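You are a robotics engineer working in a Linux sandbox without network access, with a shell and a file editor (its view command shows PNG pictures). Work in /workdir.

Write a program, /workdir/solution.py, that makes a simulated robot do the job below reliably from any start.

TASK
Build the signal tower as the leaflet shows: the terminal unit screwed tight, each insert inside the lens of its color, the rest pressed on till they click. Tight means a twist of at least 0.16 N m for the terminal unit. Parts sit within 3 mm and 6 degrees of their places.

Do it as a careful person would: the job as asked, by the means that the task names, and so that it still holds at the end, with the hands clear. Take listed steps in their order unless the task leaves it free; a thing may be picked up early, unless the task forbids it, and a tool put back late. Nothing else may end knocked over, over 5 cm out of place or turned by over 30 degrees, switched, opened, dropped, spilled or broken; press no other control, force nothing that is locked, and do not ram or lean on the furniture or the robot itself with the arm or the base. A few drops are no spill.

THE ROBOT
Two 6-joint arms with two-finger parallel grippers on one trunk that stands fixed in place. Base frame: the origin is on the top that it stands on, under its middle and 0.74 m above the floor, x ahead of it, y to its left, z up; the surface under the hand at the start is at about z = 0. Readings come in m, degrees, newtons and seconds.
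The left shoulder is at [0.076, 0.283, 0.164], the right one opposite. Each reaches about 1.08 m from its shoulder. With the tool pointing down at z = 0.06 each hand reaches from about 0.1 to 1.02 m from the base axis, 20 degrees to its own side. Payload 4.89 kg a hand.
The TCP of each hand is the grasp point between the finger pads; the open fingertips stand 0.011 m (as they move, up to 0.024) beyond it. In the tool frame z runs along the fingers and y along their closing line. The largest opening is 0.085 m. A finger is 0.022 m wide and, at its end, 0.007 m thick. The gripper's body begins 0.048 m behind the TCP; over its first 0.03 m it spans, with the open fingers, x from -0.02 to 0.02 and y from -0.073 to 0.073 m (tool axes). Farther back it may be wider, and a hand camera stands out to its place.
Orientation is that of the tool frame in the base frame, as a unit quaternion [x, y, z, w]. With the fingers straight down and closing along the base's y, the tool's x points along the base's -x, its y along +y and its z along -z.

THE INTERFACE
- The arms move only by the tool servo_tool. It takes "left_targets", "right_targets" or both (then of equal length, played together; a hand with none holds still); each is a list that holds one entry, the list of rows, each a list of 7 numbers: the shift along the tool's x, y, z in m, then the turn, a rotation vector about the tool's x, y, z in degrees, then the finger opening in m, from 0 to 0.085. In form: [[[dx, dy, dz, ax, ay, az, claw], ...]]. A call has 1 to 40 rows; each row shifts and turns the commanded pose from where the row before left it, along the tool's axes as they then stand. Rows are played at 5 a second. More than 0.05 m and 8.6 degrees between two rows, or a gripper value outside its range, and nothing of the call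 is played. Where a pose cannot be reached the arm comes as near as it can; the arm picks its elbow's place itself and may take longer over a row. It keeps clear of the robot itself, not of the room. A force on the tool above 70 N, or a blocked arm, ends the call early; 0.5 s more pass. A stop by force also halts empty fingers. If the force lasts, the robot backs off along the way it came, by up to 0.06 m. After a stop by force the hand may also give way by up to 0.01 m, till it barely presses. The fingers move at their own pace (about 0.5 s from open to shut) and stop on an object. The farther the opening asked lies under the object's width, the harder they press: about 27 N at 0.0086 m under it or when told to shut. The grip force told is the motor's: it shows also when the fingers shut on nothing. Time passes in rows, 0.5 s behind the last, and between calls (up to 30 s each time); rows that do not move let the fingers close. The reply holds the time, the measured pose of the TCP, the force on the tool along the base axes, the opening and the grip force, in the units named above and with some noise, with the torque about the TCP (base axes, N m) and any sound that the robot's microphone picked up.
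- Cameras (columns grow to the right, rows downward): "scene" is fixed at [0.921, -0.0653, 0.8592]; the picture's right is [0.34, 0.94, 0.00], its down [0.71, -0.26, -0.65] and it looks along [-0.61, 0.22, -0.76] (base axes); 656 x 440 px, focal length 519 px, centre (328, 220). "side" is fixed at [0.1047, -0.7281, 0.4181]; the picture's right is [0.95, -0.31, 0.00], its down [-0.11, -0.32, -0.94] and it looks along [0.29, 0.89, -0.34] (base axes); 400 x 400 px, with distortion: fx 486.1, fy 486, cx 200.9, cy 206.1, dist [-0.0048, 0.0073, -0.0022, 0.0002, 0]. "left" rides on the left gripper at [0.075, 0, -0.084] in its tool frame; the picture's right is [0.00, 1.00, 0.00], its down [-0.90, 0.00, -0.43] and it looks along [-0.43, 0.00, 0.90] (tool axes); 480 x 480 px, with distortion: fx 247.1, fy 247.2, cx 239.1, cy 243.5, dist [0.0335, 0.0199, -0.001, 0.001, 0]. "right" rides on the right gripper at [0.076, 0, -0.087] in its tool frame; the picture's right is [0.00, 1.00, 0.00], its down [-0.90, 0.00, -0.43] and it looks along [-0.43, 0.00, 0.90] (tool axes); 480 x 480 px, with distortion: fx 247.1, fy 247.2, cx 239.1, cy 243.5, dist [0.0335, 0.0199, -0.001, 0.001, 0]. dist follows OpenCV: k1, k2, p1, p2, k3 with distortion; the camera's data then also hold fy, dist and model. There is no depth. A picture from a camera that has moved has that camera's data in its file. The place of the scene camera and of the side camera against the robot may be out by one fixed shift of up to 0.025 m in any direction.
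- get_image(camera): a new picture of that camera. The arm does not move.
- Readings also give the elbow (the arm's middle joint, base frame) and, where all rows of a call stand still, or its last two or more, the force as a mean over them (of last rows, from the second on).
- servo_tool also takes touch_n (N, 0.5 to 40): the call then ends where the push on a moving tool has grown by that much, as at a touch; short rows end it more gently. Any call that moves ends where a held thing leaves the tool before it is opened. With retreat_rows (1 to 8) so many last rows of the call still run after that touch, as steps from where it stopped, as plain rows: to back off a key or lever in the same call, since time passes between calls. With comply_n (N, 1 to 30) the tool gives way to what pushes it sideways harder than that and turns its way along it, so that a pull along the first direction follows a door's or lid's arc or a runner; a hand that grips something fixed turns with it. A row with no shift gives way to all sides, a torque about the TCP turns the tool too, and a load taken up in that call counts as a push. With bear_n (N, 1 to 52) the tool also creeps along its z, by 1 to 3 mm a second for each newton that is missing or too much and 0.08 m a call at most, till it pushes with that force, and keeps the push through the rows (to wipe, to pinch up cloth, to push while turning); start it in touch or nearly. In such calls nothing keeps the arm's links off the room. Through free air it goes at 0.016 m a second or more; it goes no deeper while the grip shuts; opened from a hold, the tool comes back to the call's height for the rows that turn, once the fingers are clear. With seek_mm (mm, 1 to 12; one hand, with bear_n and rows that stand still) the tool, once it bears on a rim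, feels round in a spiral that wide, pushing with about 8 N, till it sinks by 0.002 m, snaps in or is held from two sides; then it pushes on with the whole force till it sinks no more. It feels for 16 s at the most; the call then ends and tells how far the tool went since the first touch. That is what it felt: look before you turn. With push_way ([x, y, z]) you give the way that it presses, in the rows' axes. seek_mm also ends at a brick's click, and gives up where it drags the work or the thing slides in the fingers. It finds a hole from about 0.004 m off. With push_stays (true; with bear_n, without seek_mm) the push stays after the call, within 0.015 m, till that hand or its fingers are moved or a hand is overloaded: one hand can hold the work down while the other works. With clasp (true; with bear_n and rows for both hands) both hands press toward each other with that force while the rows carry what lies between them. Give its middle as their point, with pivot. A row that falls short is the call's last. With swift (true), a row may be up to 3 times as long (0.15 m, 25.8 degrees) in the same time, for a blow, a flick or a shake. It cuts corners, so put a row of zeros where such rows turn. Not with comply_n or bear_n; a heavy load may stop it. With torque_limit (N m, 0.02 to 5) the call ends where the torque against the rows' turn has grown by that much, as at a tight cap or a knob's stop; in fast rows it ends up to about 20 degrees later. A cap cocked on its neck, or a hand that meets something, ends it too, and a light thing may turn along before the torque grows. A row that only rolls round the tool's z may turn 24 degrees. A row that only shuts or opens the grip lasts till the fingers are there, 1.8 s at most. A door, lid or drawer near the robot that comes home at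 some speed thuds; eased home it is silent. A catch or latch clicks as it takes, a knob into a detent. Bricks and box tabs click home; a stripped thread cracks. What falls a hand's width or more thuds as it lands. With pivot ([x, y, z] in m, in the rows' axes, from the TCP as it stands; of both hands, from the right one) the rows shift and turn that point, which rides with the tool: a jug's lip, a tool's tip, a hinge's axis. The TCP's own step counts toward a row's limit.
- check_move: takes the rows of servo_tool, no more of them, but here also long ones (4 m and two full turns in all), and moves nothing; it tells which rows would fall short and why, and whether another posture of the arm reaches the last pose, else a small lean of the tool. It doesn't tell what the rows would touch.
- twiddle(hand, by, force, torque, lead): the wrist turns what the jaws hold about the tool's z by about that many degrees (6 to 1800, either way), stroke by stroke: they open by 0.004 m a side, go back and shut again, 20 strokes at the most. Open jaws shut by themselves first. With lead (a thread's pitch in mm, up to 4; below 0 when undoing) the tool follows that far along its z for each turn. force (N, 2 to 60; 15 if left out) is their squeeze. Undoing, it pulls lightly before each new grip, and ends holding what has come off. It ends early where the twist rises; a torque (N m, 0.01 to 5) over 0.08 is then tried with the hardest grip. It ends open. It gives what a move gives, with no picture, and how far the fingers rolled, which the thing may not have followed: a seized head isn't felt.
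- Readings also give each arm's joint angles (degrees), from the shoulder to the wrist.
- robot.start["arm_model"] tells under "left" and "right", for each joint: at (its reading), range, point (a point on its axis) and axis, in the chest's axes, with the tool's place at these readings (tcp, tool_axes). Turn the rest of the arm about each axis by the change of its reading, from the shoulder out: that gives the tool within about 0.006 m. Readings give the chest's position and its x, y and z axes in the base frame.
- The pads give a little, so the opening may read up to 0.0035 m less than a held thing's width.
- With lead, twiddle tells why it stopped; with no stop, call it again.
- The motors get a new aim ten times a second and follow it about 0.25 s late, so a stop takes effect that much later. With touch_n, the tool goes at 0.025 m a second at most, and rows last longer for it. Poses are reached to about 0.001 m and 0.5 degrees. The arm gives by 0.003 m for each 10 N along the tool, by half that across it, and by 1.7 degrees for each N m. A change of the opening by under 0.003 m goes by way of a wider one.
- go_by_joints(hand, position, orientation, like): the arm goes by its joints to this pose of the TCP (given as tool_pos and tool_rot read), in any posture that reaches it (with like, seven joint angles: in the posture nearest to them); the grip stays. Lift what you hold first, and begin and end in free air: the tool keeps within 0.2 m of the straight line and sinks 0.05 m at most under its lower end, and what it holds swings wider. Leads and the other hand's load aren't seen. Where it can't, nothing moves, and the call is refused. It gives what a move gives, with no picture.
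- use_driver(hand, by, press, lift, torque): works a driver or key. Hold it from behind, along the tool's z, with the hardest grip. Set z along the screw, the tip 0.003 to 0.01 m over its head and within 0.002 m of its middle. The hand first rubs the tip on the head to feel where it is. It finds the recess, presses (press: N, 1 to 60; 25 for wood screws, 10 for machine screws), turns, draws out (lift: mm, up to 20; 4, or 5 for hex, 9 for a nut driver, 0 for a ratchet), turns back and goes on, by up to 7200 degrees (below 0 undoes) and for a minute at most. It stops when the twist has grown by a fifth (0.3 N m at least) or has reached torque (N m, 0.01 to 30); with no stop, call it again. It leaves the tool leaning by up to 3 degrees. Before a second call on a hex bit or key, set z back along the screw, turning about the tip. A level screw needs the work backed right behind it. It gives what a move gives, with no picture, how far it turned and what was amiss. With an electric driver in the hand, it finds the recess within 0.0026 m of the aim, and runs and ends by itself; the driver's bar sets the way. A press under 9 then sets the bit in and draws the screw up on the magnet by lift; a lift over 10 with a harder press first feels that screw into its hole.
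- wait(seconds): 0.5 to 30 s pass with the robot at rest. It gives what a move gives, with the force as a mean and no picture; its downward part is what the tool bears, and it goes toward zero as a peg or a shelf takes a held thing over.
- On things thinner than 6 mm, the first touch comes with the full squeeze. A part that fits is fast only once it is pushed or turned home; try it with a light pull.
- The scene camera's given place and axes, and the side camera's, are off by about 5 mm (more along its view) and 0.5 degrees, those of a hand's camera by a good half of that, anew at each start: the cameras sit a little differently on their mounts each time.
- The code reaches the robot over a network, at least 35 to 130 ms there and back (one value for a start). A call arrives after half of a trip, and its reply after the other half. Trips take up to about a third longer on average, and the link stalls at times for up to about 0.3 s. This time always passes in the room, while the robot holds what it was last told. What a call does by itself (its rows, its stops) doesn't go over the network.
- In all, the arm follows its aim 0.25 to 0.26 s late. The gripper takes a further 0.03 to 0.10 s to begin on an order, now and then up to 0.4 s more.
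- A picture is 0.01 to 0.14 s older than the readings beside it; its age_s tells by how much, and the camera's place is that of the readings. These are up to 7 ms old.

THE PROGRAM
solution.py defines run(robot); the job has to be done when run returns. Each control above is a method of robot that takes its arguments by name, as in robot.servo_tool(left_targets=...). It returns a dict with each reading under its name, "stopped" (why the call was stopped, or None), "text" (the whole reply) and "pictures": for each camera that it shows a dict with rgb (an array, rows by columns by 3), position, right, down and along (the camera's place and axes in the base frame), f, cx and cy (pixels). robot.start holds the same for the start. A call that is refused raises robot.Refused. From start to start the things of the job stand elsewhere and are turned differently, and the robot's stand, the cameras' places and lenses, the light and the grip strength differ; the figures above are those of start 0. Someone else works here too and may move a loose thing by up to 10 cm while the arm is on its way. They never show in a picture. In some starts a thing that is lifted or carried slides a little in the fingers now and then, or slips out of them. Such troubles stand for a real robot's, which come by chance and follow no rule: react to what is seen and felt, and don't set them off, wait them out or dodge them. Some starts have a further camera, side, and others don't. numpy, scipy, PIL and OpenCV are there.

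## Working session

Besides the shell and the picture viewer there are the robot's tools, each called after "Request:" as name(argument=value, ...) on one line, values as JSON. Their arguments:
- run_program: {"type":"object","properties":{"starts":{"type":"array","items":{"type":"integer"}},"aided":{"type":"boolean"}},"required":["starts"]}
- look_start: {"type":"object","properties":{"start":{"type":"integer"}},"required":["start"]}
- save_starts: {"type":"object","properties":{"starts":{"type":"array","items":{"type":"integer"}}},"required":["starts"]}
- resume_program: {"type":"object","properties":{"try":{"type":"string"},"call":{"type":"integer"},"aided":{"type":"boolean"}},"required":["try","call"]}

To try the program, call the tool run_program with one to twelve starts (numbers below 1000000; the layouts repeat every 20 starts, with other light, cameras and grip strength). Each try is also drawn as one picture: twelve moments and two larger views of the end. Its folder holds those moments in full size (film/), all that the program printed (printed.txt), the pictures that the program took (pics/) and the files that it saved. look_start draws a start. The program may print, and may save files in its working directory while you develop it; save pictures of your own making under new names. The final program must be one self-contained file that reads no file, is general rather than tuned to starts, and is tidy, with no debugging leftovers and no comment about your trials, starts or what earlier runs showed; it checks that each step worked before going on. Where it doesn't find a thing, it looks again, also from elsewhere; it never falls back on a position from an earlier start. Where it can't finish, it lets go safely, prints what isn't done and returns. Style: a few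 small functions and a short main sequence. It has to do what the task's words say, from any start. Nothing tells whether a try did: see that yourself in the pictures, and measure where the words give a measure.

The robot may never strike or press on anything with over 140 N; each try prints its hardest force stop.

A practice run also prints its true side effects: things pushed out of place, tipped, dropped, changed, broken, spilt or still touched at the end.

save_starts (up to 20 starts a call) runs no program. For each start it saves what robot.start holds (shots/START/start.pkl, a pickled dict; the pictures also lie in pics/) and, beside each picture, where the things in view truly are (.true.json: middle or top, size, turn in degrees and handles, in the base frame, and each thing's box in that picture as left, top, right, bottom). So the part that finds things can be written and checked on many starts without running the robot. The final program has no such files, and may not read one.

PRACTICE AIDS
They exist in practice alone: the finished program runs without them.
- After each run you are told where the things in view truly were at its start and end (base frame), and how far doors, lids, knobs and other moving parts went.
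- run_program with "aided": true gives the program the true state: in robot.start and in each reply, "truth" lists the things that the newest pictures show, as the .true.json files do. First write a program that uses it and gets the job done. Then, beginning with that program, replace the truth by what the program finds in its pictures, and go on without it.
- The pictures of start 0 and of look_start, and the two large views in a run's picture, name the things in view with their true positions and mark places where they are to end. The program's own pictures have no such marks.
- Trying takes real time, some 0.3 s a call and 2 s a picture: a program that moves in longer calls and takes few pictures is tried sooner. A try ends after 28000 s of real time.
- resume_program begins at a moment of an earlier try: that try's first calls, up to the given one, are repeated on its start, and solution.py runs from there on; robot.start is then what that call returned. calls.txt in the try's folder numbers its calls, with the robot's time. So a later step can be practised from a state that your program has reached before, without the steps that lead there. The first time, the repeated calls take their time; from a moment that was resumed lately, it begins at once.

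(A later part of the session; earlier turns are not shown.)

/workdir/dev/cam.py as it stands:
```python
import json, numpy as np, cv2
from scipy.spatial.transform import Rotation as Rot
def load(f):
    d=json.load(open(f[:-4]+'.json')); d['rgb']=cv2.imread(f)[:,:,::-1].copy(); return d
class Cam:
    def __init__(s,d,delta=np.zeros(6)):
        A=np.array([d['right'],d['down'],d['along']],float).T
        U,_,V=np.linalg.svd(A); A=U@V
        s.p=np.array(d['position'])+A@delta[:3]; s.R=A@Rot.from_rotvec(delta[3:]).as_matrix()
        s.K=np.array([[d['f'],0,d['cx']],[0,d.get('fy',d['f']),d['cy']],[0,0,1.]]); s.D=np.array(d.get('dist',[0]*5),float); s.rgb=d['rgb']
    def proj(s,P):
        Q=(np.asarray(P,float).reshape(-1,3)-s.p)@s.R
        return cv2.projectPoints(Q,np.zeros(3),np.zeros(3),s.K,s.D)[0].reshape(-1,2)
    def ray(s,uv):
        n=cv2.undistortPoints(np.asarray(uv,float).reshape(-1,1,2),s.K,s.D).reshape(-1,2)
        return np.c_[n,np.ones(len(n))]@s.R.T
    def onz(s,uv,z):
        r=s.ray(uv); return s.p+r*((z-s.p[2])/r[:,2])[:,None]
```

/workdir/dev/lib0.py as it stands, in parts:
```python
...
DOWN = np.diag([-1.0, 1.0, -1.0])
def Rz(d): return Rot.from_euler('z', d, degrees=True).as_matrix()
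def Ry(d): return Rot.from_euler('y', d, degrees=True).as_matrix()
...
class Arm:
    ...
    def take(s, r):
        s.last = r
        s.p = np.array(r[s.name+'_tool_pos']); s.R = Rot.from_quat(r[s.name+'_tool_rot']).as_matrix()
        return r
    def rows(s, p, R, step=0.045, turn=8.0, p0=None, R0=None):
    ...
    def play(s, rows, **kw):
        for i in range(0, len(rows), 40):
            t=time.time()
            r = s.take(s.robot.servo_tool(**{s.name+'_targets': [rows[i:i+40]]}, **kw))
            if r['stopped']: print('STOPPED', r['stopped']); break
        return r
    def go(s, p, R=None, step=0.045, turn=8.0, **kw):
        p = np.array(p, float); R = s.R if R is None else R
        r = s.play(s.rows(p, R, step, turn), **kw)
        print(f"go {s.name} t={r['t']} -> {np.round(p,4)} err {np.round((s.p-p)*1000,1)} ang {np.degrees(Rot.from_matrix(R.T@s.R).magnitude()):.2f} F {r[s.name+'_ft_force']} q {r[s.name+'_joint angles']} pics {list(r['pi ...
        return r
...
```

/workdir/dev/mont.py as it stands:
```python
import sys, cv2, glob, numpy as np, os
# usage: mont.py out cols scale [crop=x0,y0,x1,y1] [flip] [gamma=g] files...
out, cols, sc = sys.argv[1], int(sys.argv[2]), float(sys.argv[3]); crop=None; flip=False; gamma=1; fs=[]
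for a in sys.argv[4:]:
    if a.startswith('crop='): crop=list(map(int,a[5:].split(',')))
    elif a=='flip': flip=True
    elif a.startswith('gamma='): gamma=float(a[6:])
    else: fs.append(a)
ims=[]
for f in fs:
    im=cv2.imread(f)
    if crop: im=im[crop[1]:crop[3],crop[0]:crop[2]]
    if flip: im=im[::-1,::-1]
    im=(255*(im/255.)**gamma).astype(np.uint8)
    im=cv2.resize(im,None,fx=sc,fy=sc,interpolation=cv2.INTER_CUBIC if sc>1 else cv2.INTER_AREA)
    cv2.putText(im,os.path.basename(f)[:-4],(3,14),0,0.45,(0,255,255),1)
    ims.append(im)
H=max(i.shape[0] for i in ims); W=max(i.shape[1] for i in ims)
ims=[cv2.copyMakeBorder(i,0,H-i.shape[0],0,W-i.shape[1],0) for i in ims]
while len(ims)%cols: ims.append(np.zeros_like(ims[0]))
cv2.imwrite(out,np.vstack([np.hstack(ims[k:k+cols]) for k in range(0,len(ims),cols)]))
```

```bash
cd /workdir && cat dev/lib0.py > solution.py; cat >> solution.py <<'EOF'

CAM = np.array([0.075,0,-0.084]); AL = np.array([-0.43,0,0.9])
def run(robot):
    L = Arm(robot, 'left'); Rr = Arm(robot,'right')
    Rr.go([0.45,-0.45,0.35])
    def look(target, d, pitch, yaw=0, off=-0.3):
        R = Rz(yaw) @ Ry(-pitch) @ DOWN
        v = R @ np.array([off,0,1.0]); v /= np.linalg.norm(v)
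        cam = np.array(target) - d*v
        L.go(cam - R@CAM, R)
        return robot.get_image(camera='left')
    L.go([0.35,0.15,0.25], DOWN)
    # motion semantics
    p=L.p.copy()
    for i in range(3):
        r=L.play([[0,0,0,0,0,0,0.085]]); print('zero', r['t'], L.p, r['left_tool_rot'])
    r=robot.wait(seconds=1); print('wait', r['t'], r['left_tool_pos'], r['left_tool_rot'])
    for d in ([0.0005,0,0],[0.0005,0,0],[0.0005,0,0],[-0.0005,0,0],[-0.0005,0,0],[-0.0005,0,0],[0,0.001,0],[0,-0.001,0],[0,0,0.001],[0,0,-0.001]):
        r=L.play([d+[0,0,0,0.085]]); print(d, r['t'], L.p, r['left_tool_rot'])
    for i in range(3): L.go([0.35,0.15,0.25], DOWN)
    for i in range(3): L.go([0.35,0.10,0.15], DOWN)
    print(robot.check_move(left_targets=[[[0.5,0,0,0,0,0,0.085]]]))
    T=[0.30,0.15,0.01]
    for d,p,y in [(0.2,0,0),(0.2,0,60),(0.2,0,120),(0.3,-15,60),(0.3,0,-30),(0.2,20,-30),(0.2,0,-90),(0.2,0,-160),(0.2,30,-160),(0.17,45,-160)]:
        look(T,d,p,y)
    L.go([0.3,0.1,0.2],Rz(-90)@DOWN)
    look([0.137,0.122,0.03], 0.14, 0, -90)
    L.go([0.3,0.0,0.2],Rz(-90)@DOWN)
    look([0.435,0.139,0.02], 0.14, 40, 30)
    look([0.412,0.212,0.03], 0.15, 40, 60)
    L.go([0.4,0.2,0.2],Rz(60)@DOWN)
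    look([0.265,0.322,0.02], 0.15, 40, 140)
    L.go([0.4,0.2,0.2],Rz(60)@DOWN)
    look([0.323,0.027,0.01], 0.14, 40, -30)
EOF
```

```text
(no output)
```

Request:
run_program(starts=[0], aided=true)

```text
start 0: the program ran to its end; ended at 65 s after 57 calls; force stops 0; side effects: none; picture: runs/004_start0/film.png
truly, at the start (base frame, m): led insert middle [0.435, 0.139, 0.016], turned 86.0 degrees; led insert middle [0.392, 0.283, 0.016], turned -23.0 degrees; led insert middle [0.345, 0.268, 0.016], turned -13.0 degrees; terminal unit middle [0.137, 0.122, 0.022], turned -35.0 degrees; lens module middle [0.434, -0.265, 0.026], turned -169.0 degrees; lens module middle [0.338, -0.165, 0.026], turned 75.0 degrees; lens module middle [0.412, 0.212, 0.026], turned 38.0 degrees; buzzer middle [0.265, 0.322, 0.019], turned -108.0 degrees; top cap middle [0.323, 0.027, 0.01], turned -7.0 degrees; leaflet middle [0.569, 0.498, 0.133], turned -78.0 degrees; lamp stand middle [0.38, 0.44, 0.006], turned -90.0 degrees
truly, at the end (base frame, m): led insert middle [0.435, 0.139, 0.016], turned 86.0 degrees; led insert middle [0.392, 0.283, 0.016], turned -23.0 degrees; led insert middle [0.345, 0.268, 0.016], turned -13.0 degrees; terminal unit middle [0.137, 0.122, 0.022], turned -35.0 degrees; lens module middle [0.434, -0.265, 0.026], turned -169.0 degrees; lens module middle [0.338, -0.165, 0.026], turned 75.0 degrees; lens module middle [0.412, 0.212, 0.026], turned 38.0 degrees; buzzer middle [0.265, 0.322, 0.019], turned -108.0 degrees; top cap middle [0.323, 0.027, 0.01], turned -7.0 degrees; lamp stand middle [0.38, 0.44, 0.006], turned -90.0 degrees
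0.1, 0.8] q [23.9, -12.6, 0.0, 136.7, 124.1, 90.1, 83.8] pics []
go left t=27.7 -> [0.2912 0.1652 0.1176] err [ 0.1  0.5 -0.3] ang 0.15 F [-1.1, -1.1, 0.6] q [24.9, -15.2, 0.0, 138.4, 123.3, 90.1, 144.9] pics []
go left t=30.1 -> [0.3209 0.1862 0.2093] err [-0.8  0.2  0.4] ang 0.44 F [0.8, 0.3, 0.0] q [8.3, -22.6, 0.0, 127.9, 99.7, 75.8, 67.5] pics []
go left t=33.2 -> [0.2903 0.1556 0.2133] err [ 1.5 -0.  -0.1] ang 0.26 F [-0.3, -0.2, 0.3] q [26.5, -21.0, 0.0, 126.7, 105.8, 90.3, -3.5] pics []
go left t=34.5 -> [0.2824 0.1602 0.1171] err [-1.1 -0.4  0.4] ang 0.24 F [0.8, -0.4, 0.6] q [25.0, -24.4, 0.0, 152.1, 147.4, 88.1, -4.6] pics []
go left t=36.9 -> [0.3    0.1325 0.1176] err [ 0.   0.2 -0.5] ang 0.36 F [-0.5, 0.2, 0.1] q [29.3, -9.8, 0.0, 134.7, 125.1, 90.2, -60.7] pics []
go left t=39.4 -> [0.2835 0.144  0.1176] err [-0.3 -0.4 -0.1] ang 0.39 F [0.8, -0.4, 0.0] q [28.9, -13.1, 0.0, 137.0, 123.9, 90.0, -130.7] pics []
go left t=40.9 -> [0.3363 0.1632 0.1119] err [0.1 0.6 0.3] ang 0.35 F [0.4, -0.2, 0.4] q [11.2, 1.8, 0.0, 122.9, 98.2, 74.7, -152.6] pics []
go left t=42.0 -> [0.335  0.1627 0.0842] err [ 0.1 -0.3  0.1] ang 0.26 F [0.7, -0.9, -0.4] q [8.4, 12.1, 0.0, 118.9, 89.9, 70.5, -159.1] pics []
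go left t=45.0 -> [0.3 0.1 0.2] err [0.5 0.4 0. ] ang 0.28 F [0.0, -0.2, -0.2] q [33.5, -12.1, 0.0, 122.6, 110.2, 90.1, -56.6] pics []
go left t=46.7 -> [0.137  0.0872 0.0801] err [ 0.6 -0.7  0.6] ang 0.16 F [0.0, -0.4, -0.4] q [53.9, -10.8, 0.0, 142.1, 131.3, 90.0, -36.0] pics []
go left t=48.5 -> [0.3 0.  0.2] err [-0.3 -0.2  0.1] ang 0.30 F [-0.7, -0.3, -0.5] q [44.1, 0.3, 0.0, 111.7, 111.7, 89.9, -45.7] pics []
go left t=52.3 -> [0.4302 0.1362 0.0807] err [ 1.1 -0.7 -0.6] ang 0.32 F [-0.7, -0.6, -0.3] q [38.7, 15.6, 0.0, 133.7, 166.6, 126.6, 62.6] pics []
go left t=53.8 -> [0.405  0.1999 0.0962] err [-0.9 -0.3  0.8] ang 0.38 F [-0.7, -0.6, 0.7] q [35.5, 8.5, 0.0, 130.1, 134.5, 129.6, 96.8] pics []
go left t=55.5 -> [0.4 0.2 0.2] err [-0.2  0.  -0.5] ang 0.66 F [-0.1, 0.8, 0.0] q [13.9, -11.3, 0.0, 122.1, 110.7, 90.4, 74.3] pics []
go left t=58.3 -> [0.2757 0.3131 0.0862] err [ 0.9 -0.1 -0.4] ang 0.32 F [-0.5, -0.1, -0.2] q [11.9, -0.5, 0.0, 131.8, 94.8, 107.8, 157.4] pics []
go left t=61.3 -> [0.4 0.2 0.2] err [-0.9 -0.1  0. ] ang 0.19 F [-1.0, -0.2, -0.2] q [13.7, -11.6, 0.0, 122.3, 110.7, 90.0, 73.5] pics []
go left t=64.5 -> [0.3182 0.0298 0.0707] err [ 0.  -0.6 -0.8] ang 0.48 F [0.1, 0.5, -0.1] q [45.3, 17.1, 0.0, 147.0, 202.8, 100.1, 12.0] pics []
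```

```bash
cd /workdir && cut -c1-420 runs/004_start0/printed.txt; python3 dev/mont.py tmp/a.png 4 1.5 crop=110,90,370,350 flip gamma=0.7 $(ls runs/004_start0/pics/*left.png | tail -n +2)
```

```text
go right t=2.4 -> [ 0.45 -0.45  0.35] err [-0.3 -0.8  0.9] ang 0.38 F [0.1, 0.8, -1.0] q [-24.8, -17.0, 0.0, 103.7, 86.7, 89.6, -24.8] pics []
go left t=4.2 -> [0.35 0.15 0.25] err [-0.2 -0.7  0.4] ang 0.41 F [0.1, -1.0, 1.3] q [23.5, -15.0, 0.0, 117.1, 102.2, 90.3, 23.5] pics []
zero 5.1 [0.3503 0.1498 0.2504] [0.0, 1.0, 0.0, 0.0]
zero 5.9 [0.3505 0.1501 0.2504] [0.0, 1.0, 0.0, 0.0]
zero 6.7 [0.3505 0.1501 0.2504] [0.0, 1.0, 0.0, 0.0]
wait 8.3 [0.3505, 0.1501, 0.2504] [0.0, 1.0, 0.0, 0.0]
[0.0005, 0, 0] 9.1 [0.3492 0.1503 0.2504] [0.0, 1.0, 0.0, 0.0]
[0.0005, 0, 0] 9.9 [0.3492 0.1503 0.2503] [0.0, 1.0, 0.0, 0.0]
[0.0005, 0, 0] 10.7 [0.3481 0.1496 0.2501] [0.0, 1.0, 0.0, 0.0]
[-0.0005, 0, 0] 11.5 [0.3481 0.1497 0.2501] [0.0, 1.0, 0.0, 0.0]
[-0.0005, 0, 0] 12.3 [0.3494 0.1504 0.2502] [0.0, 1.0, 0.0, 0.0]
[-0.0005, 0, 0] 13.2 [0.3494 0.1504 0.2502] [0.0, 1.0, 0.0, 0.0]
[0, 0.001, 0] 14.0 [0.3499 0.1515 0.2503] [0.0, 1.0, 0.0, 0.0]
[0, -0.001, 0] 14.8 [0.3492 0.1501 0.2502] [0.0, 1.0, 0.0, 0.0]
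[0, 0, 0.001] 15.6 [0.3495 0.1502 0.2492] [0.0, 1.0, 0.0, 0.0]
[0, 0, -0.001] 16.4 [0.3495 0.1503 0.2502] [0.0, 1.0, 0.0, 0.0]
go left t=17.3 -> [0.35 0.15 0.25] err [0.4 0.  0.2] ang 0.00 F [-0.2, 0.0, -0.6] q [23.2, -15.0, 0.0, 117.1, 102.1, 90.0, 23.1] pics []
go left t=18.1 -> [0.35 0.15 0.25] err [0.4 0.  0.2] ang 0.00 F [-0.4, 0.1, -0.2] q [23.2, -15.0, 0.0, 117.1, 102.1, 90.0, 23.1] pics []
go left t=18.9 -> [0.35 0.15 0.25] err [-0.5  0.2  0.3] ang 0.00 F [0.1, -0.2, -0.3] q [23.2, -15.2, 0.0, 117.2, 102.1, 90.0, 23.2] pics []
go left t=20.1 -> [0.35 0.1  0.15] err [-1.4  0.8 -0.3] ang 0.26 F [0.1, -0.5, -0.6] q [29.8, -4.0, 0.0, 124.0, 119.8, 90.1, 29.8] pics []
go left t=21.0 -> [0.35 0.1  0.15] err [ 0.5  0.1 -0.3] ang 0.00 F [-0.8, 1.5, 0.5] q [29.7, -3.9, 0.0, 123.9, 120.0, 90.0, 29.7] pics []
go left t=21.8 -> [0.35 0.1  0.15] err [ 0.  -0.7 -0.3] ang 0.00 F [0.1, 0.7, 0.0] q [29.8, -3.8, 0.0, 123.8, 120.0, 90.0, 29.8] pics []
{'stopped': None, 'text': 'every row is in reach', 'every row is in reach': '', 'truth': [{'name': 'led insert', 'centre': [0.435, 0.139, 0.016], 'size': [0.019, 0.019, 0.031], 'yaw': 86.0, 'tilt': 0, 'foot_top_z': [0.0, 0.031]}, {'name': 'led insert', 'centre': [0.392, 0.283, 0.016], 'size': [0.019, 0.019, 0.031], 'yaw': -23.0, 'tilt': 0, 'foot_top_z': [0.0, 0.031]}, {'name': 'led insert', 'centre': [0.345, 0.268, 0
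go left t=23.0 -> [0.3175 0.15   0.1176] err [0.7 0.1 0.7] ang 0.23 F [0.4, -0.8, 0.0] q [25.1, -10.2, 0.0, 134.7, 124.6, 89.8, 25.1] pics []
go left t=25.4 -> [0.3088 0.1652 0.1176] err [ 0.5 -1.5 -0.9] ang 0.15 F [-0.8, -0.1, 0.8] q [23.9, -12.6, 0.0, 136.7, 124.1, 90.1, 83.8] pics []
go left t=27.7 -> [0.2912 0.1652 0.1176] err [ 0.1  0.5 -0.3] ang 0.15 F [-1.1, -1.1, 0.6] q [24.9, -15.2, 0.0, 138.4, 123.3, 90.1, 144.9] pics []
go left t=30.1 -> [0.3209 0.1862 0.2093] err [-0.8  0.2  0.4] ang 0.44 F [0.8, 0.3, 0.0] q [8.3, -22.6, 0.0, 127.9, 99.7, 75.8, 67.5] pics []
go left t=33.2 -> [0.2903 0.1556 0.2133] err [ 1.5 -0.  -0.1] ang 0.26 F [-0.3, -0.2, 0.3] q [26.5, -21.0, 0.0, 126.7, 105.8, 90.3, -3.5] pics []
go left t=34.5 -> [0.2824 0.1602 0.1171] err [-1.1 -0.4  0.4] ang 0.24 F [0.8, -0.4, 0.6] q [25.0, -24.4, 0.0, 152.1, 147.4, 88.1, -4.6] pics []
go left t=36.9 -> [0.3    0.1325 0.1176] err [ 0.   0.2 -0.5] ang 0.36 F [-0.5, 0.2, 0.1] q [29.3, -9.8, 0.0, 134.7, 125.1, 90.2, -60.7] pics []
go left t=39.4 -> [0.2835 0.144  0.1176] err [-0.3 -0.4 -0.1] ang 0.39 F [0.8, -0.4, 0.0] q [28.9, -13.1, 0.0, 137.0, 123.9, 90.0, -130.7] pics []
go left t=40.9 -> [0.3363 0.1632 0.1119] err [0.1 0.6 0.3] ang 0.35 F [0.4, -0.2, 0.4] q [11.2, 1.8, 0.0, 122.9, 98.2, 74.7, -152.6] pics []
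go left t=42.0 -> [0.335  0.1627 0.0842] err [ 0.1 -0.3  0.1] ang 0.26 F [0.7, -0.9, -0.4] q [8.4, 12.1, 0.0, 118.9, 89.9, 70.5, -159.1] pics []
go left t=45.0 -> [0.3 0.1 0.2] err [0.5 0.4 0. ] ang 0.28 F [0.0, -0.2, -0.2] q [33.5, -12.1, 0.0, 122.6, 110.2, 90.1, -56.6] pics []
go left t=46.7 -> [0.137  0.0872 0.0801] err [ 0.6 -0.7  0.6] ang 0.16 F [0.0, -0.4, -0.4] q [53.9, -10.8, 0.0, 142.1, 131.3, 90.0, -36.0] pics []
go left t=48.5 -> [0.3 0.  0.2] err [-0.3 -0.2  0.1] ang 0.30 F [-0.7, -0.3, -0.5] q [44.1, 0.3, 0.0, 111.7, 111.7, 89.9, -45.7] pics []
go left t=52.3 -> [0.4302 0.1362 0.0807] err [ 1.1 -0.7 -0.6] ang 0.32 F [-0.7, -0.6, -0.3] q [38.7, 15.6, 0.0, 133.7, 166.6, 126.6, 62.6] pics []
go left t=53.8 -> [0.405  0.1999 0.0962] err [-0.9 -0.3  0.8] ang 0.38 F [-0.7, -0.6, 0.7] q [35.5, 8.5, 0.0, 130.1, 134.5, 129.6, 96.8] pics []
go left t=55.5 -> [0.4 0.2 0.2] err [-0.2  0.  -0.5] ang 0.66 F [-0.1, 0.8, 0.0] q [13.9, -11.3, 0.0, 122.1, 110.7, 90.4, 74.3] pics []
go left t=58.3 -> [0.2757 0.3131 0.0862] err [ 0.9 -0.1 -0.4] ang 0.32 F [-0.5, -0.1, -0.2] q [11.9, -0.5, 0.0, 131.8, 94.8, 107.8, 157.4] pics []
go left t=61.3 -> [0.4 0.2 0.2] err [-0.9 -0.1  0. ] ang 0.19 F [-1.0, -0.2, -0.2] q [13.7, -11.6, 0.0, 122.3, 110.7, 90.0, 73.5] pics []
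go left t=64.5 -> [0.3182 0.0298 0.0707] err [ 0.  -0.6 -0.8] ang 0.48 F [0.1, 0.5, -0.1] q [45.3, 17.1, 0.0, 147.0, 202.8, 100.1, 12.0] pics []
```

View /workdir/tmp/a.png

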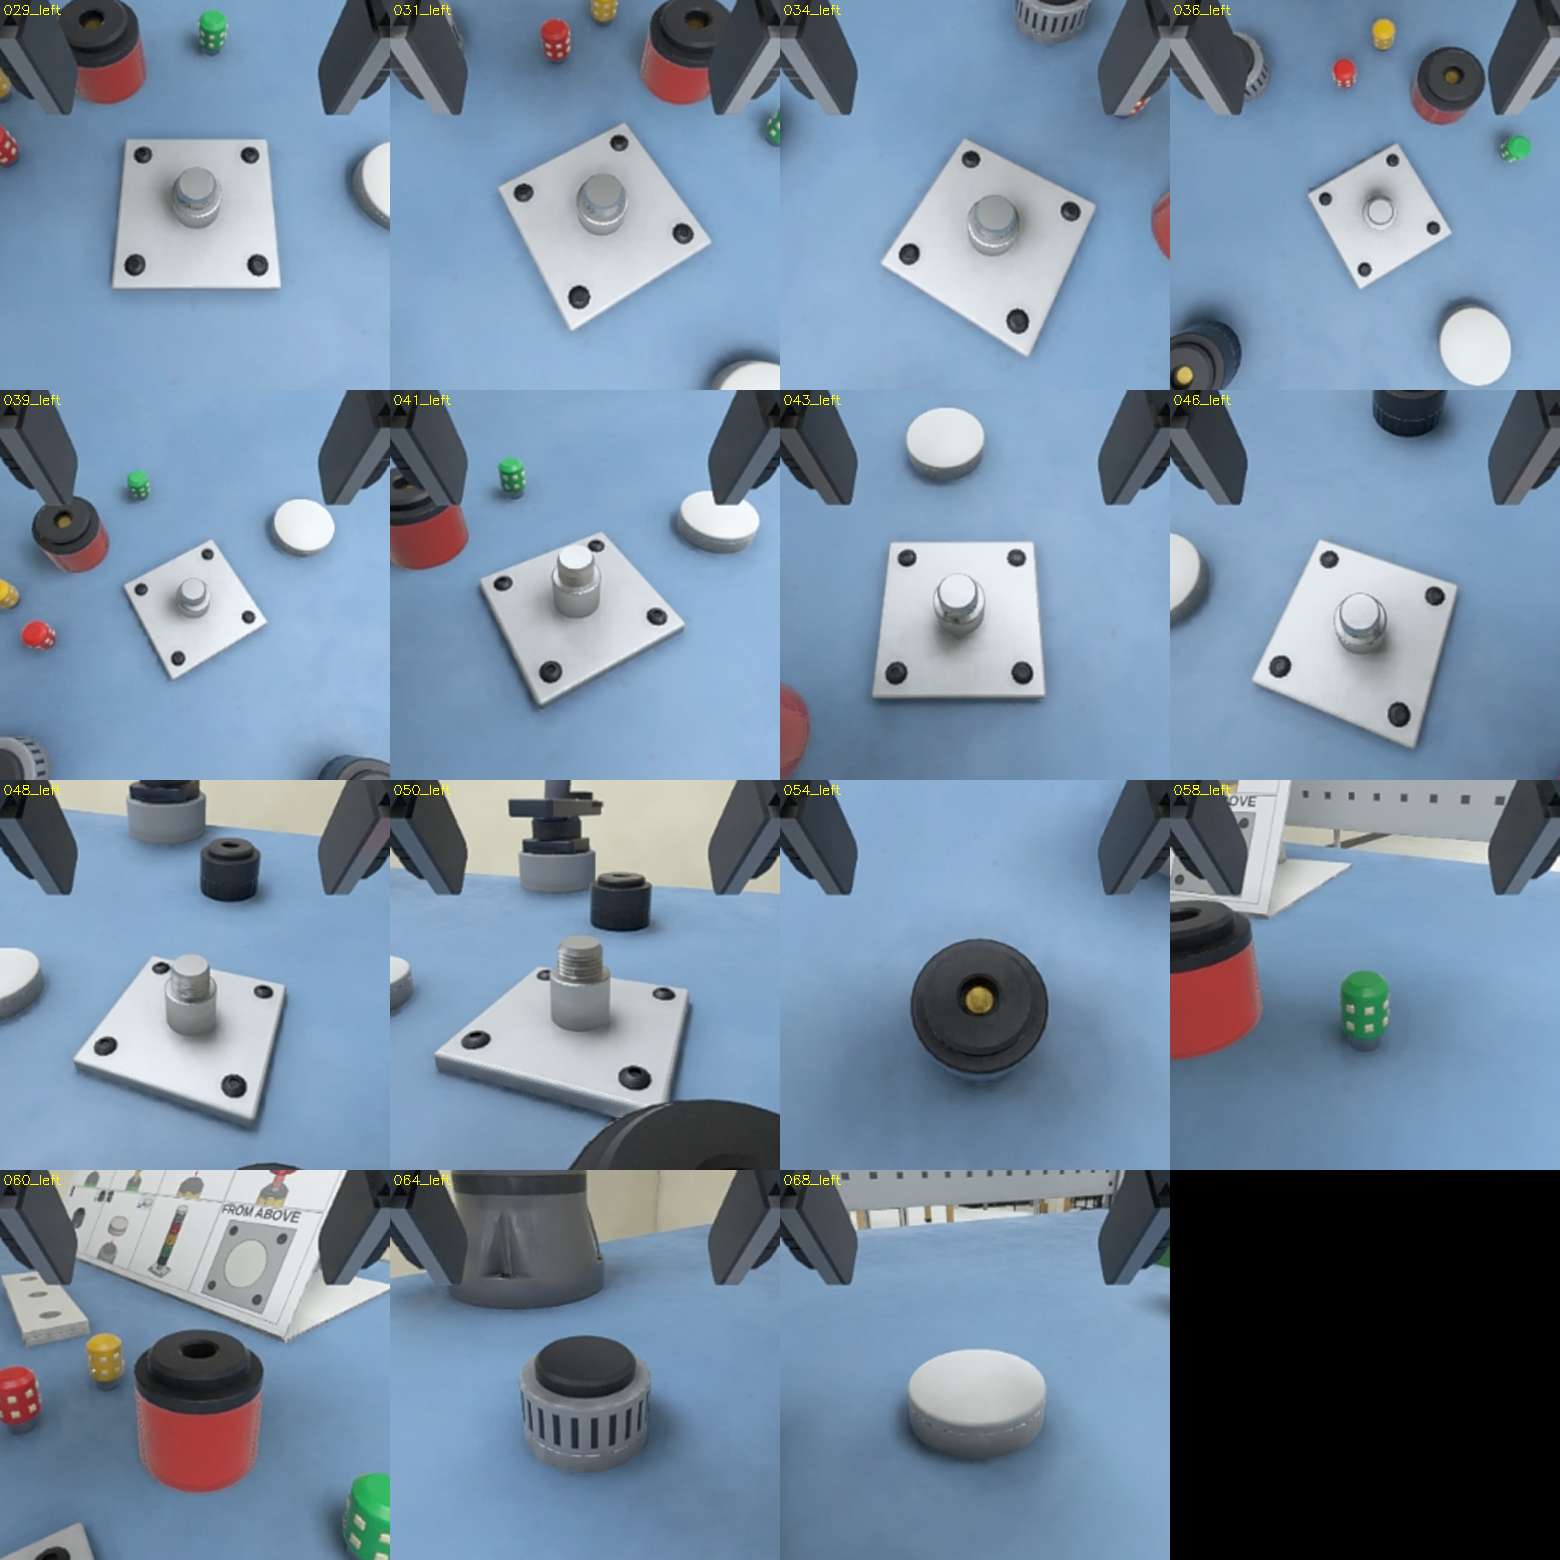

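```bash
cd /workdir && cat > dev/ba.py <<'EOF'
import sys; sys.path.insert(0,'dev')
from cam import *
import glob
from scipy import ndimage as ni
from scipy.optimize import least_squares
def screws(c, centre=(0.3,0.15)):
    g=c.rgb.astype(float).mean(2); out=[]
    for dx in (-1,1):
        for dy in (-1,1):
            P=np.array([centre[0]+dx*0.036,centre[1]+dy*0.036,0.01])
            d=(P-c.p)@c.R[:,2]
            if d<0.02: continue
            u=c.proj(P)[0]; h=int(0.012*247/d)+2
            if not(h<u[0]<479-h and h<u[1]<479-h): continue
            x,y=np.round(u).astype(int); w=g[y-h:y+h+1,x-h:x+h+1]
            hi=np.percentile(w,70); lo=np.percentile(w,3)
            l,n=ni.label(w<lo+0.35*(hi-lo))
            for k in range(1,n+1):
                m=ni.binary_fill_holes(l==k); yy,xx=np.nonzero(m)
                if len(yy)>20 and yy.min()>0 and xx.min()>0 and yy.max()<2*h and xx.max()<2*h:
                    ring=ni.binary_dilation(m,iterations=3)&~ni.binary_dilation(m,iterations=2)
                    bg=np.median(w[ring]); wt=np.clip((bg-w)/(bg-lo)*1.6-0.3,0,1)*ni.binary_dilation(m,iterations=2); wt[ni.binary_erosion(m)]=1
                    cy,cx=ni.center_of_mass(wt); out.append((dx,dy,cx+x-h,cy+y-h,np.sqrt(wt.sum()/np.pi)*d/247))
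    return out
if __name__=='__main__':
    ds=[load(f) for f in sorted(glob.glob('runs/004_start0/pics/*left.png'))[1:11]]
    obs=[screws(Cam(d)) for d in ds]
    print([len(o) for o in obs], np.round([np.mean([q[4] for q in o]) for o in obs],4))
    def res(x,idx):
        r=[]
        for i in idx:
            c=Cam(ds[i],x[:6]); o=np.array(obs[i])
            P=np.c_[o[:,:2]*x[10],np.zeros(len(o))]@Rot.from_euler('z',x[9]).as_matrix().T+x[6:9]
            r.append((c.proj(P)-o[:,2:4]).ravel())
        return np.concatenate(r+[x[:3]/0.003*0.1,x[3:6]/0.005*0.1])
    for idx in (range(10),range(8),[0,2,7],[0,2,3,5,7]):
        s=least_squares(res,np.r_[np.zeros(6),0.3,0.15,0.01,0,0.036],args=(idx,),x_scale=0.001,loss='soft_l1',f_scale=0.3)
        print(np.round(s.x[:3]*1000,2),np.round(np.degrees(s.x[3:6]),3),np.round(s.x[6:]*1000,2),np.sqrt(np.mean(s.fun**2)))
        if len(idx)==10: np.save('tmp/delta0.npy',s.x[:6]); print(np.round(s.fun[:-6],2))
EOF
python3 dev/ba.py
```

```text
[2, 2, 1, 2, 2, 2, 2, 1, 2, 3] [0.0051 0.0053 0.0057 0.0054 0.0053 0.0047 0.0055 0.0058 0.0053 0.0047]
[-0.05  2.67 -7.03] [-0.355  0.294  0.025] [309.62 150.21   8.65   0.67  32.42] 0.12042384350770896
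[ 0.06  0.01  0.21  0.03 -0.06  0.03  0.04  0.14  0.14 -0.33  0.02  0.07
 -0.01 -0.07  0.13 -0.01 -0.03  0.08 -0.15  0.09 -0.06  0.09 -0.13 -0.14
 -0.03 -0.01  0.18  0.15 -0.19 -0.13 -0.12 -0.12 -0.05 -0.18  0.08 -0.
  0.01  0.23]
[ 0.08  2.41 -7.18] [-0.405  0.3   -0.15 ] [309.66 150.27   8.34   3.25  32.48] 0.10673624111293863
[-0.04  0.12 -0.19] [0.05  0.333 0.145] [309.8  150.36  -2.05  -3.68  32.78] 0.04958773500791145
[ 0.2   2.42 -7.36] [-0.422  0.249  0.039] [309.69 150.34   8.5   -1.17  32.45] 0.09687365747739463
```

```bash
cd /workdir && sed -i 's/centre=(0.3,0.15)/centre=(0.31,0.15)/; s/dx\*0.036/dx*0.033/; s/dy\*0.036/dy*0.033/; s/0.3,0.15,0.01,0,0.036/0.31,0.15,0.01,0,0.033/' dev/ba.py && python3 dev/ba.py
```

```text
[4, 4, 4, 4, 4, 4, 4, 4, 4, 4] [0.0054 0.0054 0.0054 0.0055 0.0054 0.005  0.0054 0.0055 0.0049 0.0042]
[-0.1   2.65 -8.1 ] [-0.398  0.311  0.018] [309.7  150.23   8.64   1.    32.59] 0.20485992476529552
[ 0.09 -0.07  0.19 -0.09  0.08  0.07  0.22  0.07  0.03  0.03  0.1   0.1
 -0.08  0.11  0.02  0.18  0.12 -0.24  0.11 -0.12  0.07 -0.27 -0.03 -0.11
 -0.18  0.16 -0.25 -0.05 -0.09  0.05 -0.06 -0.02  0.24  0.08  0.1   0.14
  0.13  0.02  0.04  0.07 -0.27 -0.03 -0.17  0.   -0.13  0.1  -0.04  0.11
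 -0.02 -0.16 -0.11 -0.13 -0.1  -0.15  0.   -0.    0.08  0.04  0.17  0.22
  0.1   0.19  0.15  0.16  0.16 -0.29 -0.08 -0.19 -0.19 -0.1  -0.15 -0.08
 -1.41 -0.15 -0.03 -0.16  0.02  0.11  0.03  0.41]
[-0.    2.59 -9.22] [-0.454  0.264  0.179] [309.76 150.23   8.54  -2.05  32.76] 0.12118650399588292
[ 0.45  2.3  -1.34] [-0.371  0.18   0.028] [ 3.0929e+02  1.5027e+02  1.1050e+01 -2.0000e-01  3.1160e+01] 0.10339118760886852
[ 0.37  2.62 -9.69] [-0.472  0.165  0.182] [309.8  150.28   8.61  -2.84  32.82] 0.10635054326106927
```

```bash
cd /workdir && cat > dev/ov.py <<'EOF'
import sys; sys.path.insert(0,'dev')
from cam import *
def overlay(c, centre, circles, half=0.045, size=520, zc=0.025, gamma=0.7, lines=()):
    C=np.array([centre[0],centre[1],zc]); u=c.proj(C)[0]; d=(C-c.p)@c.R[:,2]; h=half*247/d
    s=size/(2*h); M=np.array([[-s,0,size/2+s*u[0]],[0,-s,size/2+s*u[1]]])
    im=cv2.warpAffine((255*(c.rgb[:,:,::-1]/255.)**gamma).astype(np.uint8),M,(size,size),flags=cv2.INTER_CUBIC)
    a=np.linspace(0,2*np.pi,60)
    for r,z in circles:
        q=c.proj(np.c_[centre[0]+r*np.cos(a),centre[1]+r*np.sin(a),np.full(len(a),z)])@M[:,:2].T+M[:,2]
        for p in q: cv2.circle(im,tuple(np.round(p*16).astype(int).tolist()),14,(255,0,255),-1,cv2.LINE_AA,4)
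    for P,Q in lines:
        q=c.proj(np.linspace(P,Q,25))@M[:,:2].T+M[:,2]
        for p in q: cv2.circle(im,tuple(np.round(p*16).astype(int).tolist()),14,(255,0,255),-1,cv2.LINE_AA,4)
    return im
if __name__=='__main__':
    dl=np.load('tmp/delta0.npy'); C=lambda n: Cam(load(f'runs/004_start0/pics/{n:03d}_left.png'),dl)
    sq=[(np.array([0.3097+a*0.045,0.1502+b*0.045,0.008]),np.array([0.3097-b*0.045,0.1502+a*0.045,0.008])) for a in (-1,1) for b in (-1,1)]
    ims=[overlay(C(50),(0.3097,0.1502),[(0.0125,0.008),(0.0125,0.033),(0.01,0.033),(0.01,0.048)],lines=sq),
     overlay(C(54),(0.137,0.122),[(0.027,0),(0.027,0.036),(0.021,0.043),(0.007,0.043)]),
     overlay(C(58),(0.435,0.139),[(0.006,0),(0.009,0.008),(0.009,0.028),(0.007,0.031)],half=0.025,zc=0.015),
     overlay(C(60),(0.412,0.212),[(0.027,0),(0.027,0.036),(0.027,0.044),(0.021,0.051),(0.007,0.051)]),
     overlay(C(64),(0.265,0.322),[(0.027,0),(0.027,0.03),(0.021,0.037)]),
     overlay(C(68),(0.323,0.027),[(0.027,0),(0.027,0.016)])]
    cv2.imwrite('tmp/a.png',np.vstack([np.hstack(ims[:3]),np.hstack(ims[3:])]))
EOF
python3 dev/ov.py
```

```text
(no output)
```

View /workdir/tmp/a.png

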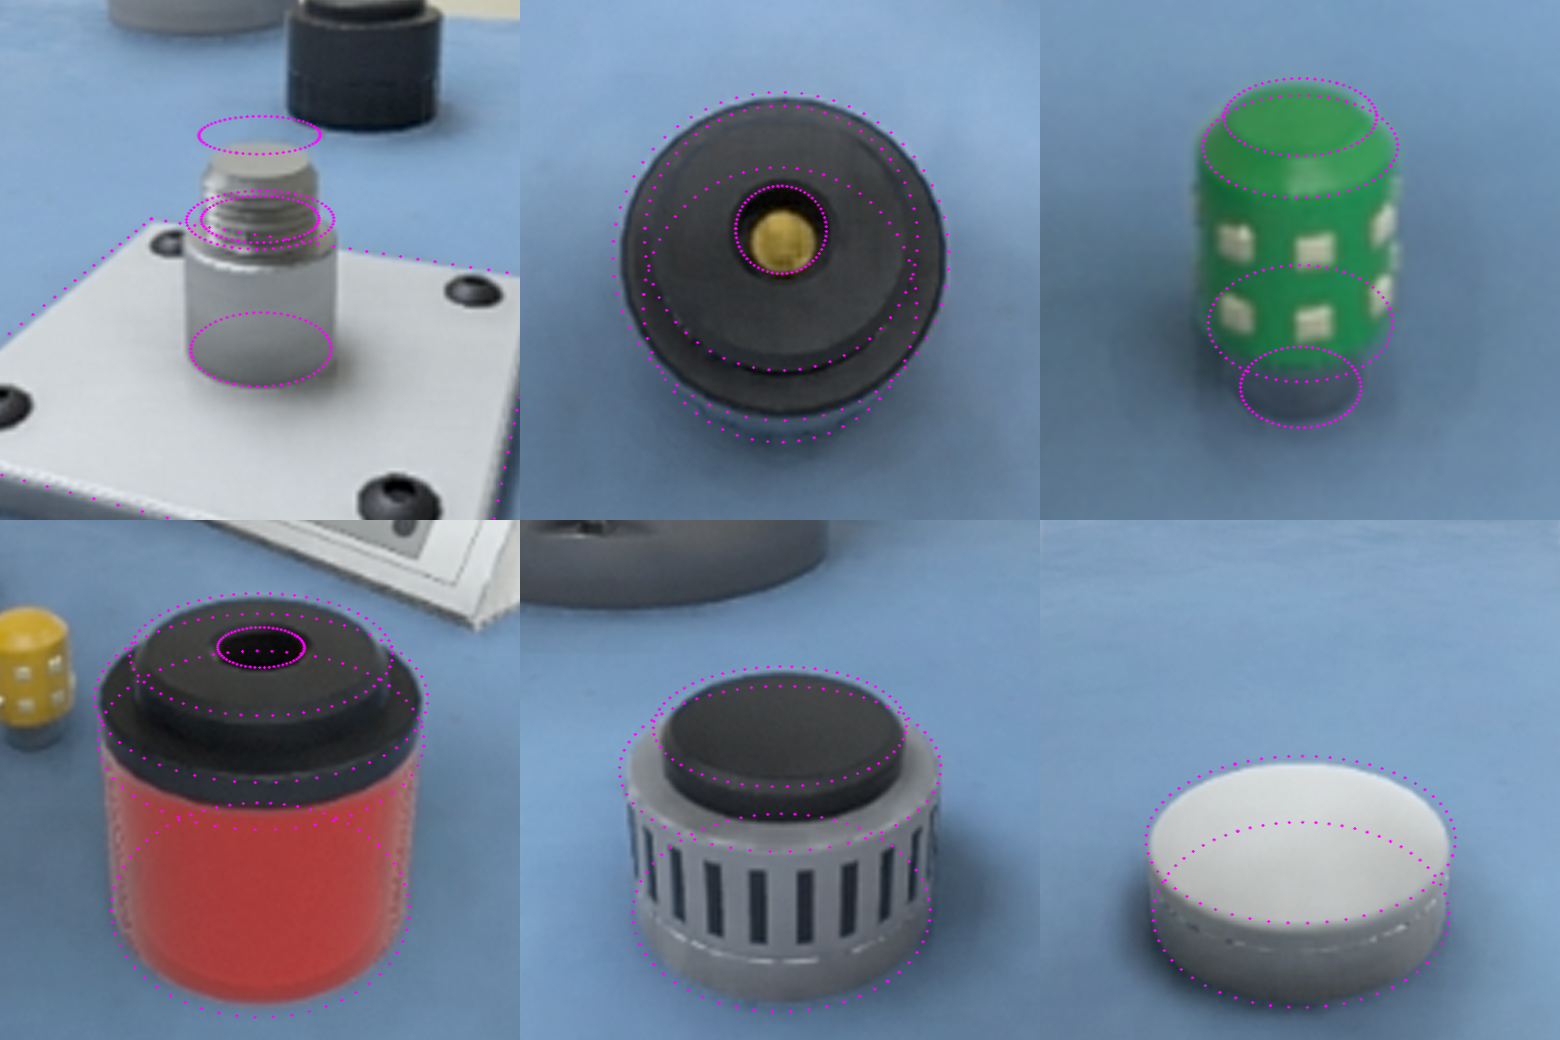

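```bash
cd /workdir && cat >> dev/lib0.py <<'EOF'

class Arm2(Arm):
    """keeps the commanded pose"""
    def __init__(s, robot, name):
        super().__init__(robot, name); s.cp, s.cR = s.p.copy(), s.R.copy()
    def sync(s): s.cp, s.cR = s.p.copy(), s.R.copy()
    def show(s, tag, r):
        n=s.name
        extra=[l for l in r['text'].split('\n') if not l.startswith(('t:','left_','right_','chest','left joints','right joints'))]
        print(f"{tag} t={r['t']} p={np.round(s.p*1000,1).tolist()} ang {np.degrees(Rot.from_matrix(s.cR.T@s.R).magnitude()):.2f} F={r[n+'_ft_force']} T={r[n+'_wrist_torque']} w={r[n+'_width']} g={r[n+'_finger_force']} q7={r[n+'_joint angles'][6]}", r['stopped'] or '', extra or '')
        return r
    def play(s, rows, **kw):
        for i in range(0, len(rows), 40):
            r = s.take(s.robot.servo_tool(**{s.name+'_targets': [rows[i:i+40]]}, **kw))
            if r['stopped']: break
        return r
    def go(s, p, R=None, step=0.045, turn=8.0, still=0, quiet=False, **kw):
        p = np.array(p, float); R = s.cR if R is None else R
        r = s.play(s.rows(p, R, step, turn, s.cp, s.cR)+[[0,0,0,0,0,0,s.claw]]*still, **kw)
        s.cp, s.cR = p, R
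        if not quiet: s.show(f'go err={np.round((s.p-p)*1000,1).tolist()}', r)
        if r['stopped'] or kw: s.sync()
        return r
    def grip(s, w):
        s.claw = w
        return s.show('grip', s.play([[0,0,0,0,0,0,w]]))
    def pic(s): return s.robot.get_image(camera=s.name)
EOF
cat dev/lib0.py > solution.py; cat >> solution.py <<'EOF'

def run(robot):
    L = Arm2(robot, 'left'); Rr = Arm2(robot,'right')
    Rr.go([0.45,-0.45,0.35], DOWN)
    X,Y=0.3097,0.1502
    R=Rz(-60)@DOWN
    # heights by touch with shut fingers
    L.claw=0.0
    L.go([X,Y,0.12],R); L.go([X,Y,0.08],R,still=2)
    L.go([X,Y,0.04],R,step=0.002,touch_n=2); L.pic()
    L.go([X,Y,0.08],R); L.go([X+0.03,Y,0.08],R); L.go([X+0.03,Y,0.04],R,still=2); L.go([X+0.03,Y,0.01],R,step=0.002,touch_n=2)
    L.go([X+0.03,Y,0.08],R); L.go([X-0.1,Y,0.08],R);  L.go([X-0.1,Y,0.035],R,still=2); L.go([X-0.1,Y,0.01],R,step=0.002,touch_n=2)
    L.go([X-0.1,Y,0.12],R)
    L.claw=0.085
    L.go([0.137,0.122,0.10],R,still=2); L.pic()
    L.go([0.137,0.122,0.028],R,step=0.02,still=2); L.pic()
    L.grip(0.0); L.pic()
    L.go([0.137,0.122,0.10],R,step=0.02); L.pic()
    L.go([X,Y,0.10],R,still=2); L.pic()
    L.go([X,Y,0.082],R,still=2); L.pic()
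    L.go([X,Y,0.05],R,step=0.002,touch_n=4); L.pic()
    L.show('wait',L.take(robot.wait(seconds=0.5)))
EOF
```

```text
(no output)
```

Request:
run_program(starts=[0], aided=true)

```text
start 0: the program ran to its end; ended at 34 s after 29 calls; force stops 0; side effects: st unit is still touched; picture: runs/005_start0/film.png
truly, at the start (base frame, m): led insert middle [0.435, 0.139, 0.016], turned 86.0 degrees; led insert middle [0.392, 0.283, 0.016], turned -23.0 degrees; led insert middle [0.345, 0.268, 0.016], turned -13.0 degrees; terminal unit middle [0.137, 0.122, 0.022], turned -35.0 degrees; lens module middle [0.434, -0.265, 0.026], turned -169.0 degrees; lens module middle [0.338, -0.165, 0.026], turned 75.0 degrees; lens module middle [0.412, 0.212, 0.026], turned 38.0 degrees; buzzer middle [0.265, 0.322, 0.019], turned -108.0 degrees; top cap middle [0.323, 0.027, 0.01], turned -7.0 degrees; leaflet middle [0.569, 0.498, 0.133], turned -78.0 degrees; lamp stand middle [0.38, 0.44, 0.006], turned -90.0 degrees
truly, at the end (base frame, m): led insert middle [0.435, 0.139, 0.016], turned 86.0 degrees; led insert middle [0.392, 0.283, 0.016], turned -23.0 degrees; led insert middle [0.345, 0.268, 0.016], turned -13.0 degrees; terminal unit middle [0.31, 0.15, 0.058], turned -35.0 degrees; lens module middle [0.434, -0.265, 0.026], turned -169.0 degrees; lens module middle [0.338, -0.165, 0.026], turned 75.0 degrees; lens module middle [0.412, 0.212, 0.026], turned 38.0 degrees; buzzer middle [0.265, 0.322, 0.019], turned -108.0 degrees; top cap middle [0.323, 0.027, 0.01], turned -7.0 degrees; lamp stand middle [0.38, 0.44, 0.006], turned -90.0 degrees; leaflet middle [0.569, 0.498, 0.133], turned -78.0 degrees
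 far along as the tool got ["stopped in row 6 (left hand): the force on the tool changed by as much as was asked; the commanded pose now lies on the row's line, as far along as the tool got"]
go err=[-0.3, 0.7, 0.1] t=13.8 p=[339.4, 150.9, 80.1] ang 0.19 F=[-0.4, 0.7, -0.2] T=[-0.04, 0.04, -0.01] w=0.0 g=22.2 q7=-36.2  
go err=[-1.1, 2.0, 0.0] t=15.0 p=[208.6, 152.2, 80.0] ang 0.30 F=[0.5, 0.0, -0.7] T=[0.02, -0.04, 0.02] w=0.0 g=21.7 q7=-25.2  
go err=[-0.1, 1.6, 0.5] t=16.2 p=[209.6, 151.8, 35.5] ang 0.30 F=[-0.6, -1.5, 0.5] T=[-0.01, 0.02, 0.0] w=0.0 g=22.1 q7=-25.4  
go err=[0.6, 1.0, 13.9] t=18.3 p=[210.3, 151.2, 23.9] ang 0.30 F=[0.2, -0.1, 0.6] T=[0.0, -0.02, 0.01] w=0.0 g=21.5 q7=-25.4 stopped in row 8 (left hand): the force on the tool changed by as much as was asked; the commanded pose now lies on the row's line, as far along as the tool got ["stopped in row 8 (left hand): the force on the tool changed by as much as was asked; the commanded pose now lies on the row's line, as far along as the tool got"]
go err=[-0.6, -0.6, -0.4] t=19.7 p=[209.1, 149.6, 119.6] ang 0.28 F=[0.0, -0.5, -0.6] T=[-0.02, 0.02, 0.01] w=0.0 g=21.6 q7=-24.4  
go err=[-0.5, -0.6, -0.6] t=21.1 p=[136.5, 121.4, 99.4] ang 0.30 F=[0.0, -0.6, -0.3] T=[0.03, 0.01, -0.03] w=0.0852 g=0.0 q7=-9.9  
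go err=[-0.6, -0.3, -0.1] t=23.1 p=[136.4, 121.7, 27.9] ang 0.36 F=[0.1, -0.2, -0.3] T=[-0.01, 0.02, 0.0] w=0.0852 g=0.0 q7=-10.0  
grip t=24.9 p=[136.5, 121.8, 28.0] ang 0.41 F=[0.0, 0.6, 0.3] T=[-0.01, 0.0, 0.02] w=0.0535 g=26.5 q7=-9.7  
go err=[-0.2, 0.2, 0.7] t=26.4 p=[136.8, 122.2, 100.7] ang 0.36 F=[0.2, 0.1, -0.1] T=[0.0, 0.0, 0.02] w=0.0535 g=26.8 q7=-9.7  
go err=[-0.4, -0.8, -1.0] t=28.4 p=[309.3, 149.4, 99.0] ang 0.49 F=[0.5, -0.4, -0.8] T=[0.03, 0.0, -0.01] w=0.0535 g=26.3 q7=-33.6  
go err=[-1.1, -0.5, -0.4] t=29.7 p=[308.6, 149.7, 81.6] ang 0.36 F=[-0.3, -0.1, -0.9] T=[0.01, -0.05, 0.01] w=0.0535 g=26.6 q7=-33.6  
go err=[0.0, -0.1, 14.3] t=32.5 p=[309.7, 150.1, 64.3] ang 0.41 F=[-0.4, 0.5, 0.0] T=[-0.01, -0.01, 0.0] w=0.0535 g=26.2 q7=-33.7 stopped in row 11 (left hand): the force on the tool changed by as much as was asked; the commanded pose now lies on the row's line, as far along as the tool got ["stopped in row 11 (left hand): the force on the tool changed by as much as was asked; the commanded pose now lies on the row's line, as far along as the tool got"]
wait t=33.7 p=[309.7, 150.1, 64.3] ang 0.00 F=[1.0, -0.2, 0.3] T=[-0.01, 0.0, -0.04] w=0.0535 g=27.0 q7=-33.7
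```

```bash
cd /workdir && cut -c1-420 runs/005_start0/printed.txt | head -12; tail -3 runs/005_start0/calls.txt; python3 dev/mont.py tmp/a.png 4 1.1 crop=70,130,410,470 flip gamma=0.7 $(ls runs/005_start0/pics/*left.png | tail -n +2)
```

```text
go err=[-0.5, 0.0, 0.6] t=2.4 p=[449.5, -450.0, 350.6] ang 0.51 F=[0.1, 0.8, -1.0] T=[-0.01, 0.05, -0.02] w=0.0853 g=0.0 q7=-24.7  
go err=[0.2, -0.6, 0.4] t=4.6 p=[309.9, 149.6, 120.4] ang 0.28 F=[0.1, -0.9, 1.4] T=[0.01, 0.0, -0.01] w=0.0 g=21.9 q7=-34.4  
go err=[0.4, -0.9, 0.2] t=5.8 p=[310.1, 149.3, 80.2] ang 0.10 F=[-0.3, 0.2, 0.7] T=[0.03, 0.01, 0.03] w=0.0 g=22.1 q7=-33.9  
go err=[-0.5, -0.3, 27.8] t=8.0 p=[309.2, 149.9, 67.8] ang 0.10 F=[-0.1, 0.5, 0.9] T=[0.0, 0.03, -0.01] w=0.0 g=21.5 q7=-34.0 stopped in row 8 (left hand): the force on the tool changed by as much as was asked; the commanded pose now lies on the row's line, as far along as the tool got ["stopped in row 8 (left hand): the force on the tool changed by as much as was asked; the commanded pose now lies on the row's line,
go err=[0.8, 0.3, 0.0] t=8.9 p=[310.5, 150.5, 80.0] ang 0.10 F=[-0.3, 0.7, -1.0] T=[0.0, 0.03, -0.01] w=0.0 g=21.9 q7=-34.2  
go err=[1.0, -0.1, -0.1] t=9.8 p=[340.7, 150.1, 79.9] ang 0.15 F=[-0.2, -0.4, 0.1] T=[0.0, -0.01, 0.01] w=0.0 g=21.8 q7=-36.2  
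go err=[0.1, -0.1, -0.1] t=11.0 p=[339.8, 150.1, 39.9] ang 0.10 F=[-0.5, 0.7, 0.9] T=[-0.04, 0.01, -0.02] w=0.0 g=21.8 q7=-36.1  
go err=[-0.2, -0.1, 22.0] t=12.7 p=[339.5, 150.1, 32.0] ang 0.10 F=[0.0, 0.5, -0.2] T=[0.02, 0.0, -0.01] w=0.0 g=21.8 q7=-36.1 stopped in row 6 (left hand): the force on the tool changed by as much as was asked; the commanded pose now lies on the row's line, as far along as the tool got ["stopped in row 6 (left hand): the force on the tool changed by as much as was asked; the commanded pose now lies on the row's line
go err=[-0.3, 0.7, 0.1] t=13.8 p=[339.4, 150.9, 80.1] ang 0.19 F=[-0.4, 0.7, -0.2] T=[-0.04, 0.04, -0.01] w=0.0 g=22.2 q7=-36.2  
go err=[-1.1, 2.0, 0.0] t=15.0 p=[208.6, 152.2, 80.0] ang 0.30 F=[0.5, 0.0, -0.7] T=[0.02, -0.04, 0.02] w=0.0 g=21.7 q7=-25.2  
go err=[-0.1, 1.6, 0.5] t=16.2 p=[209.6, 151.8, 35.5] ang 0.30 F=[-0.6, -1.5, 0.5] T=[-0.01, 0.02, 0.0] w=0.0 g=22.1 q7=-25.4  
go err=[0.6, 1.0, 13.9] t=18.3 p=[210.3, 151.2, 23.9] ang 0.30 F=[0.2, -0.1, 0.6] T=[0.0, -0.02, 0.01] w=0.0 g=21.5 q7=-25.4 stopped in row 8 (left hand): the force on the tool changed by as much as was asked; the commanded pose now lies on the row's line, as far along as the tool got ["stopped in row 8 (left hand): the force on the tool changed by as much as was asked; the commanded pose now lies on the row's line, 
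27 32.5 s servo_tool
28 32.6 s get_image
29 33.7 s wait
```

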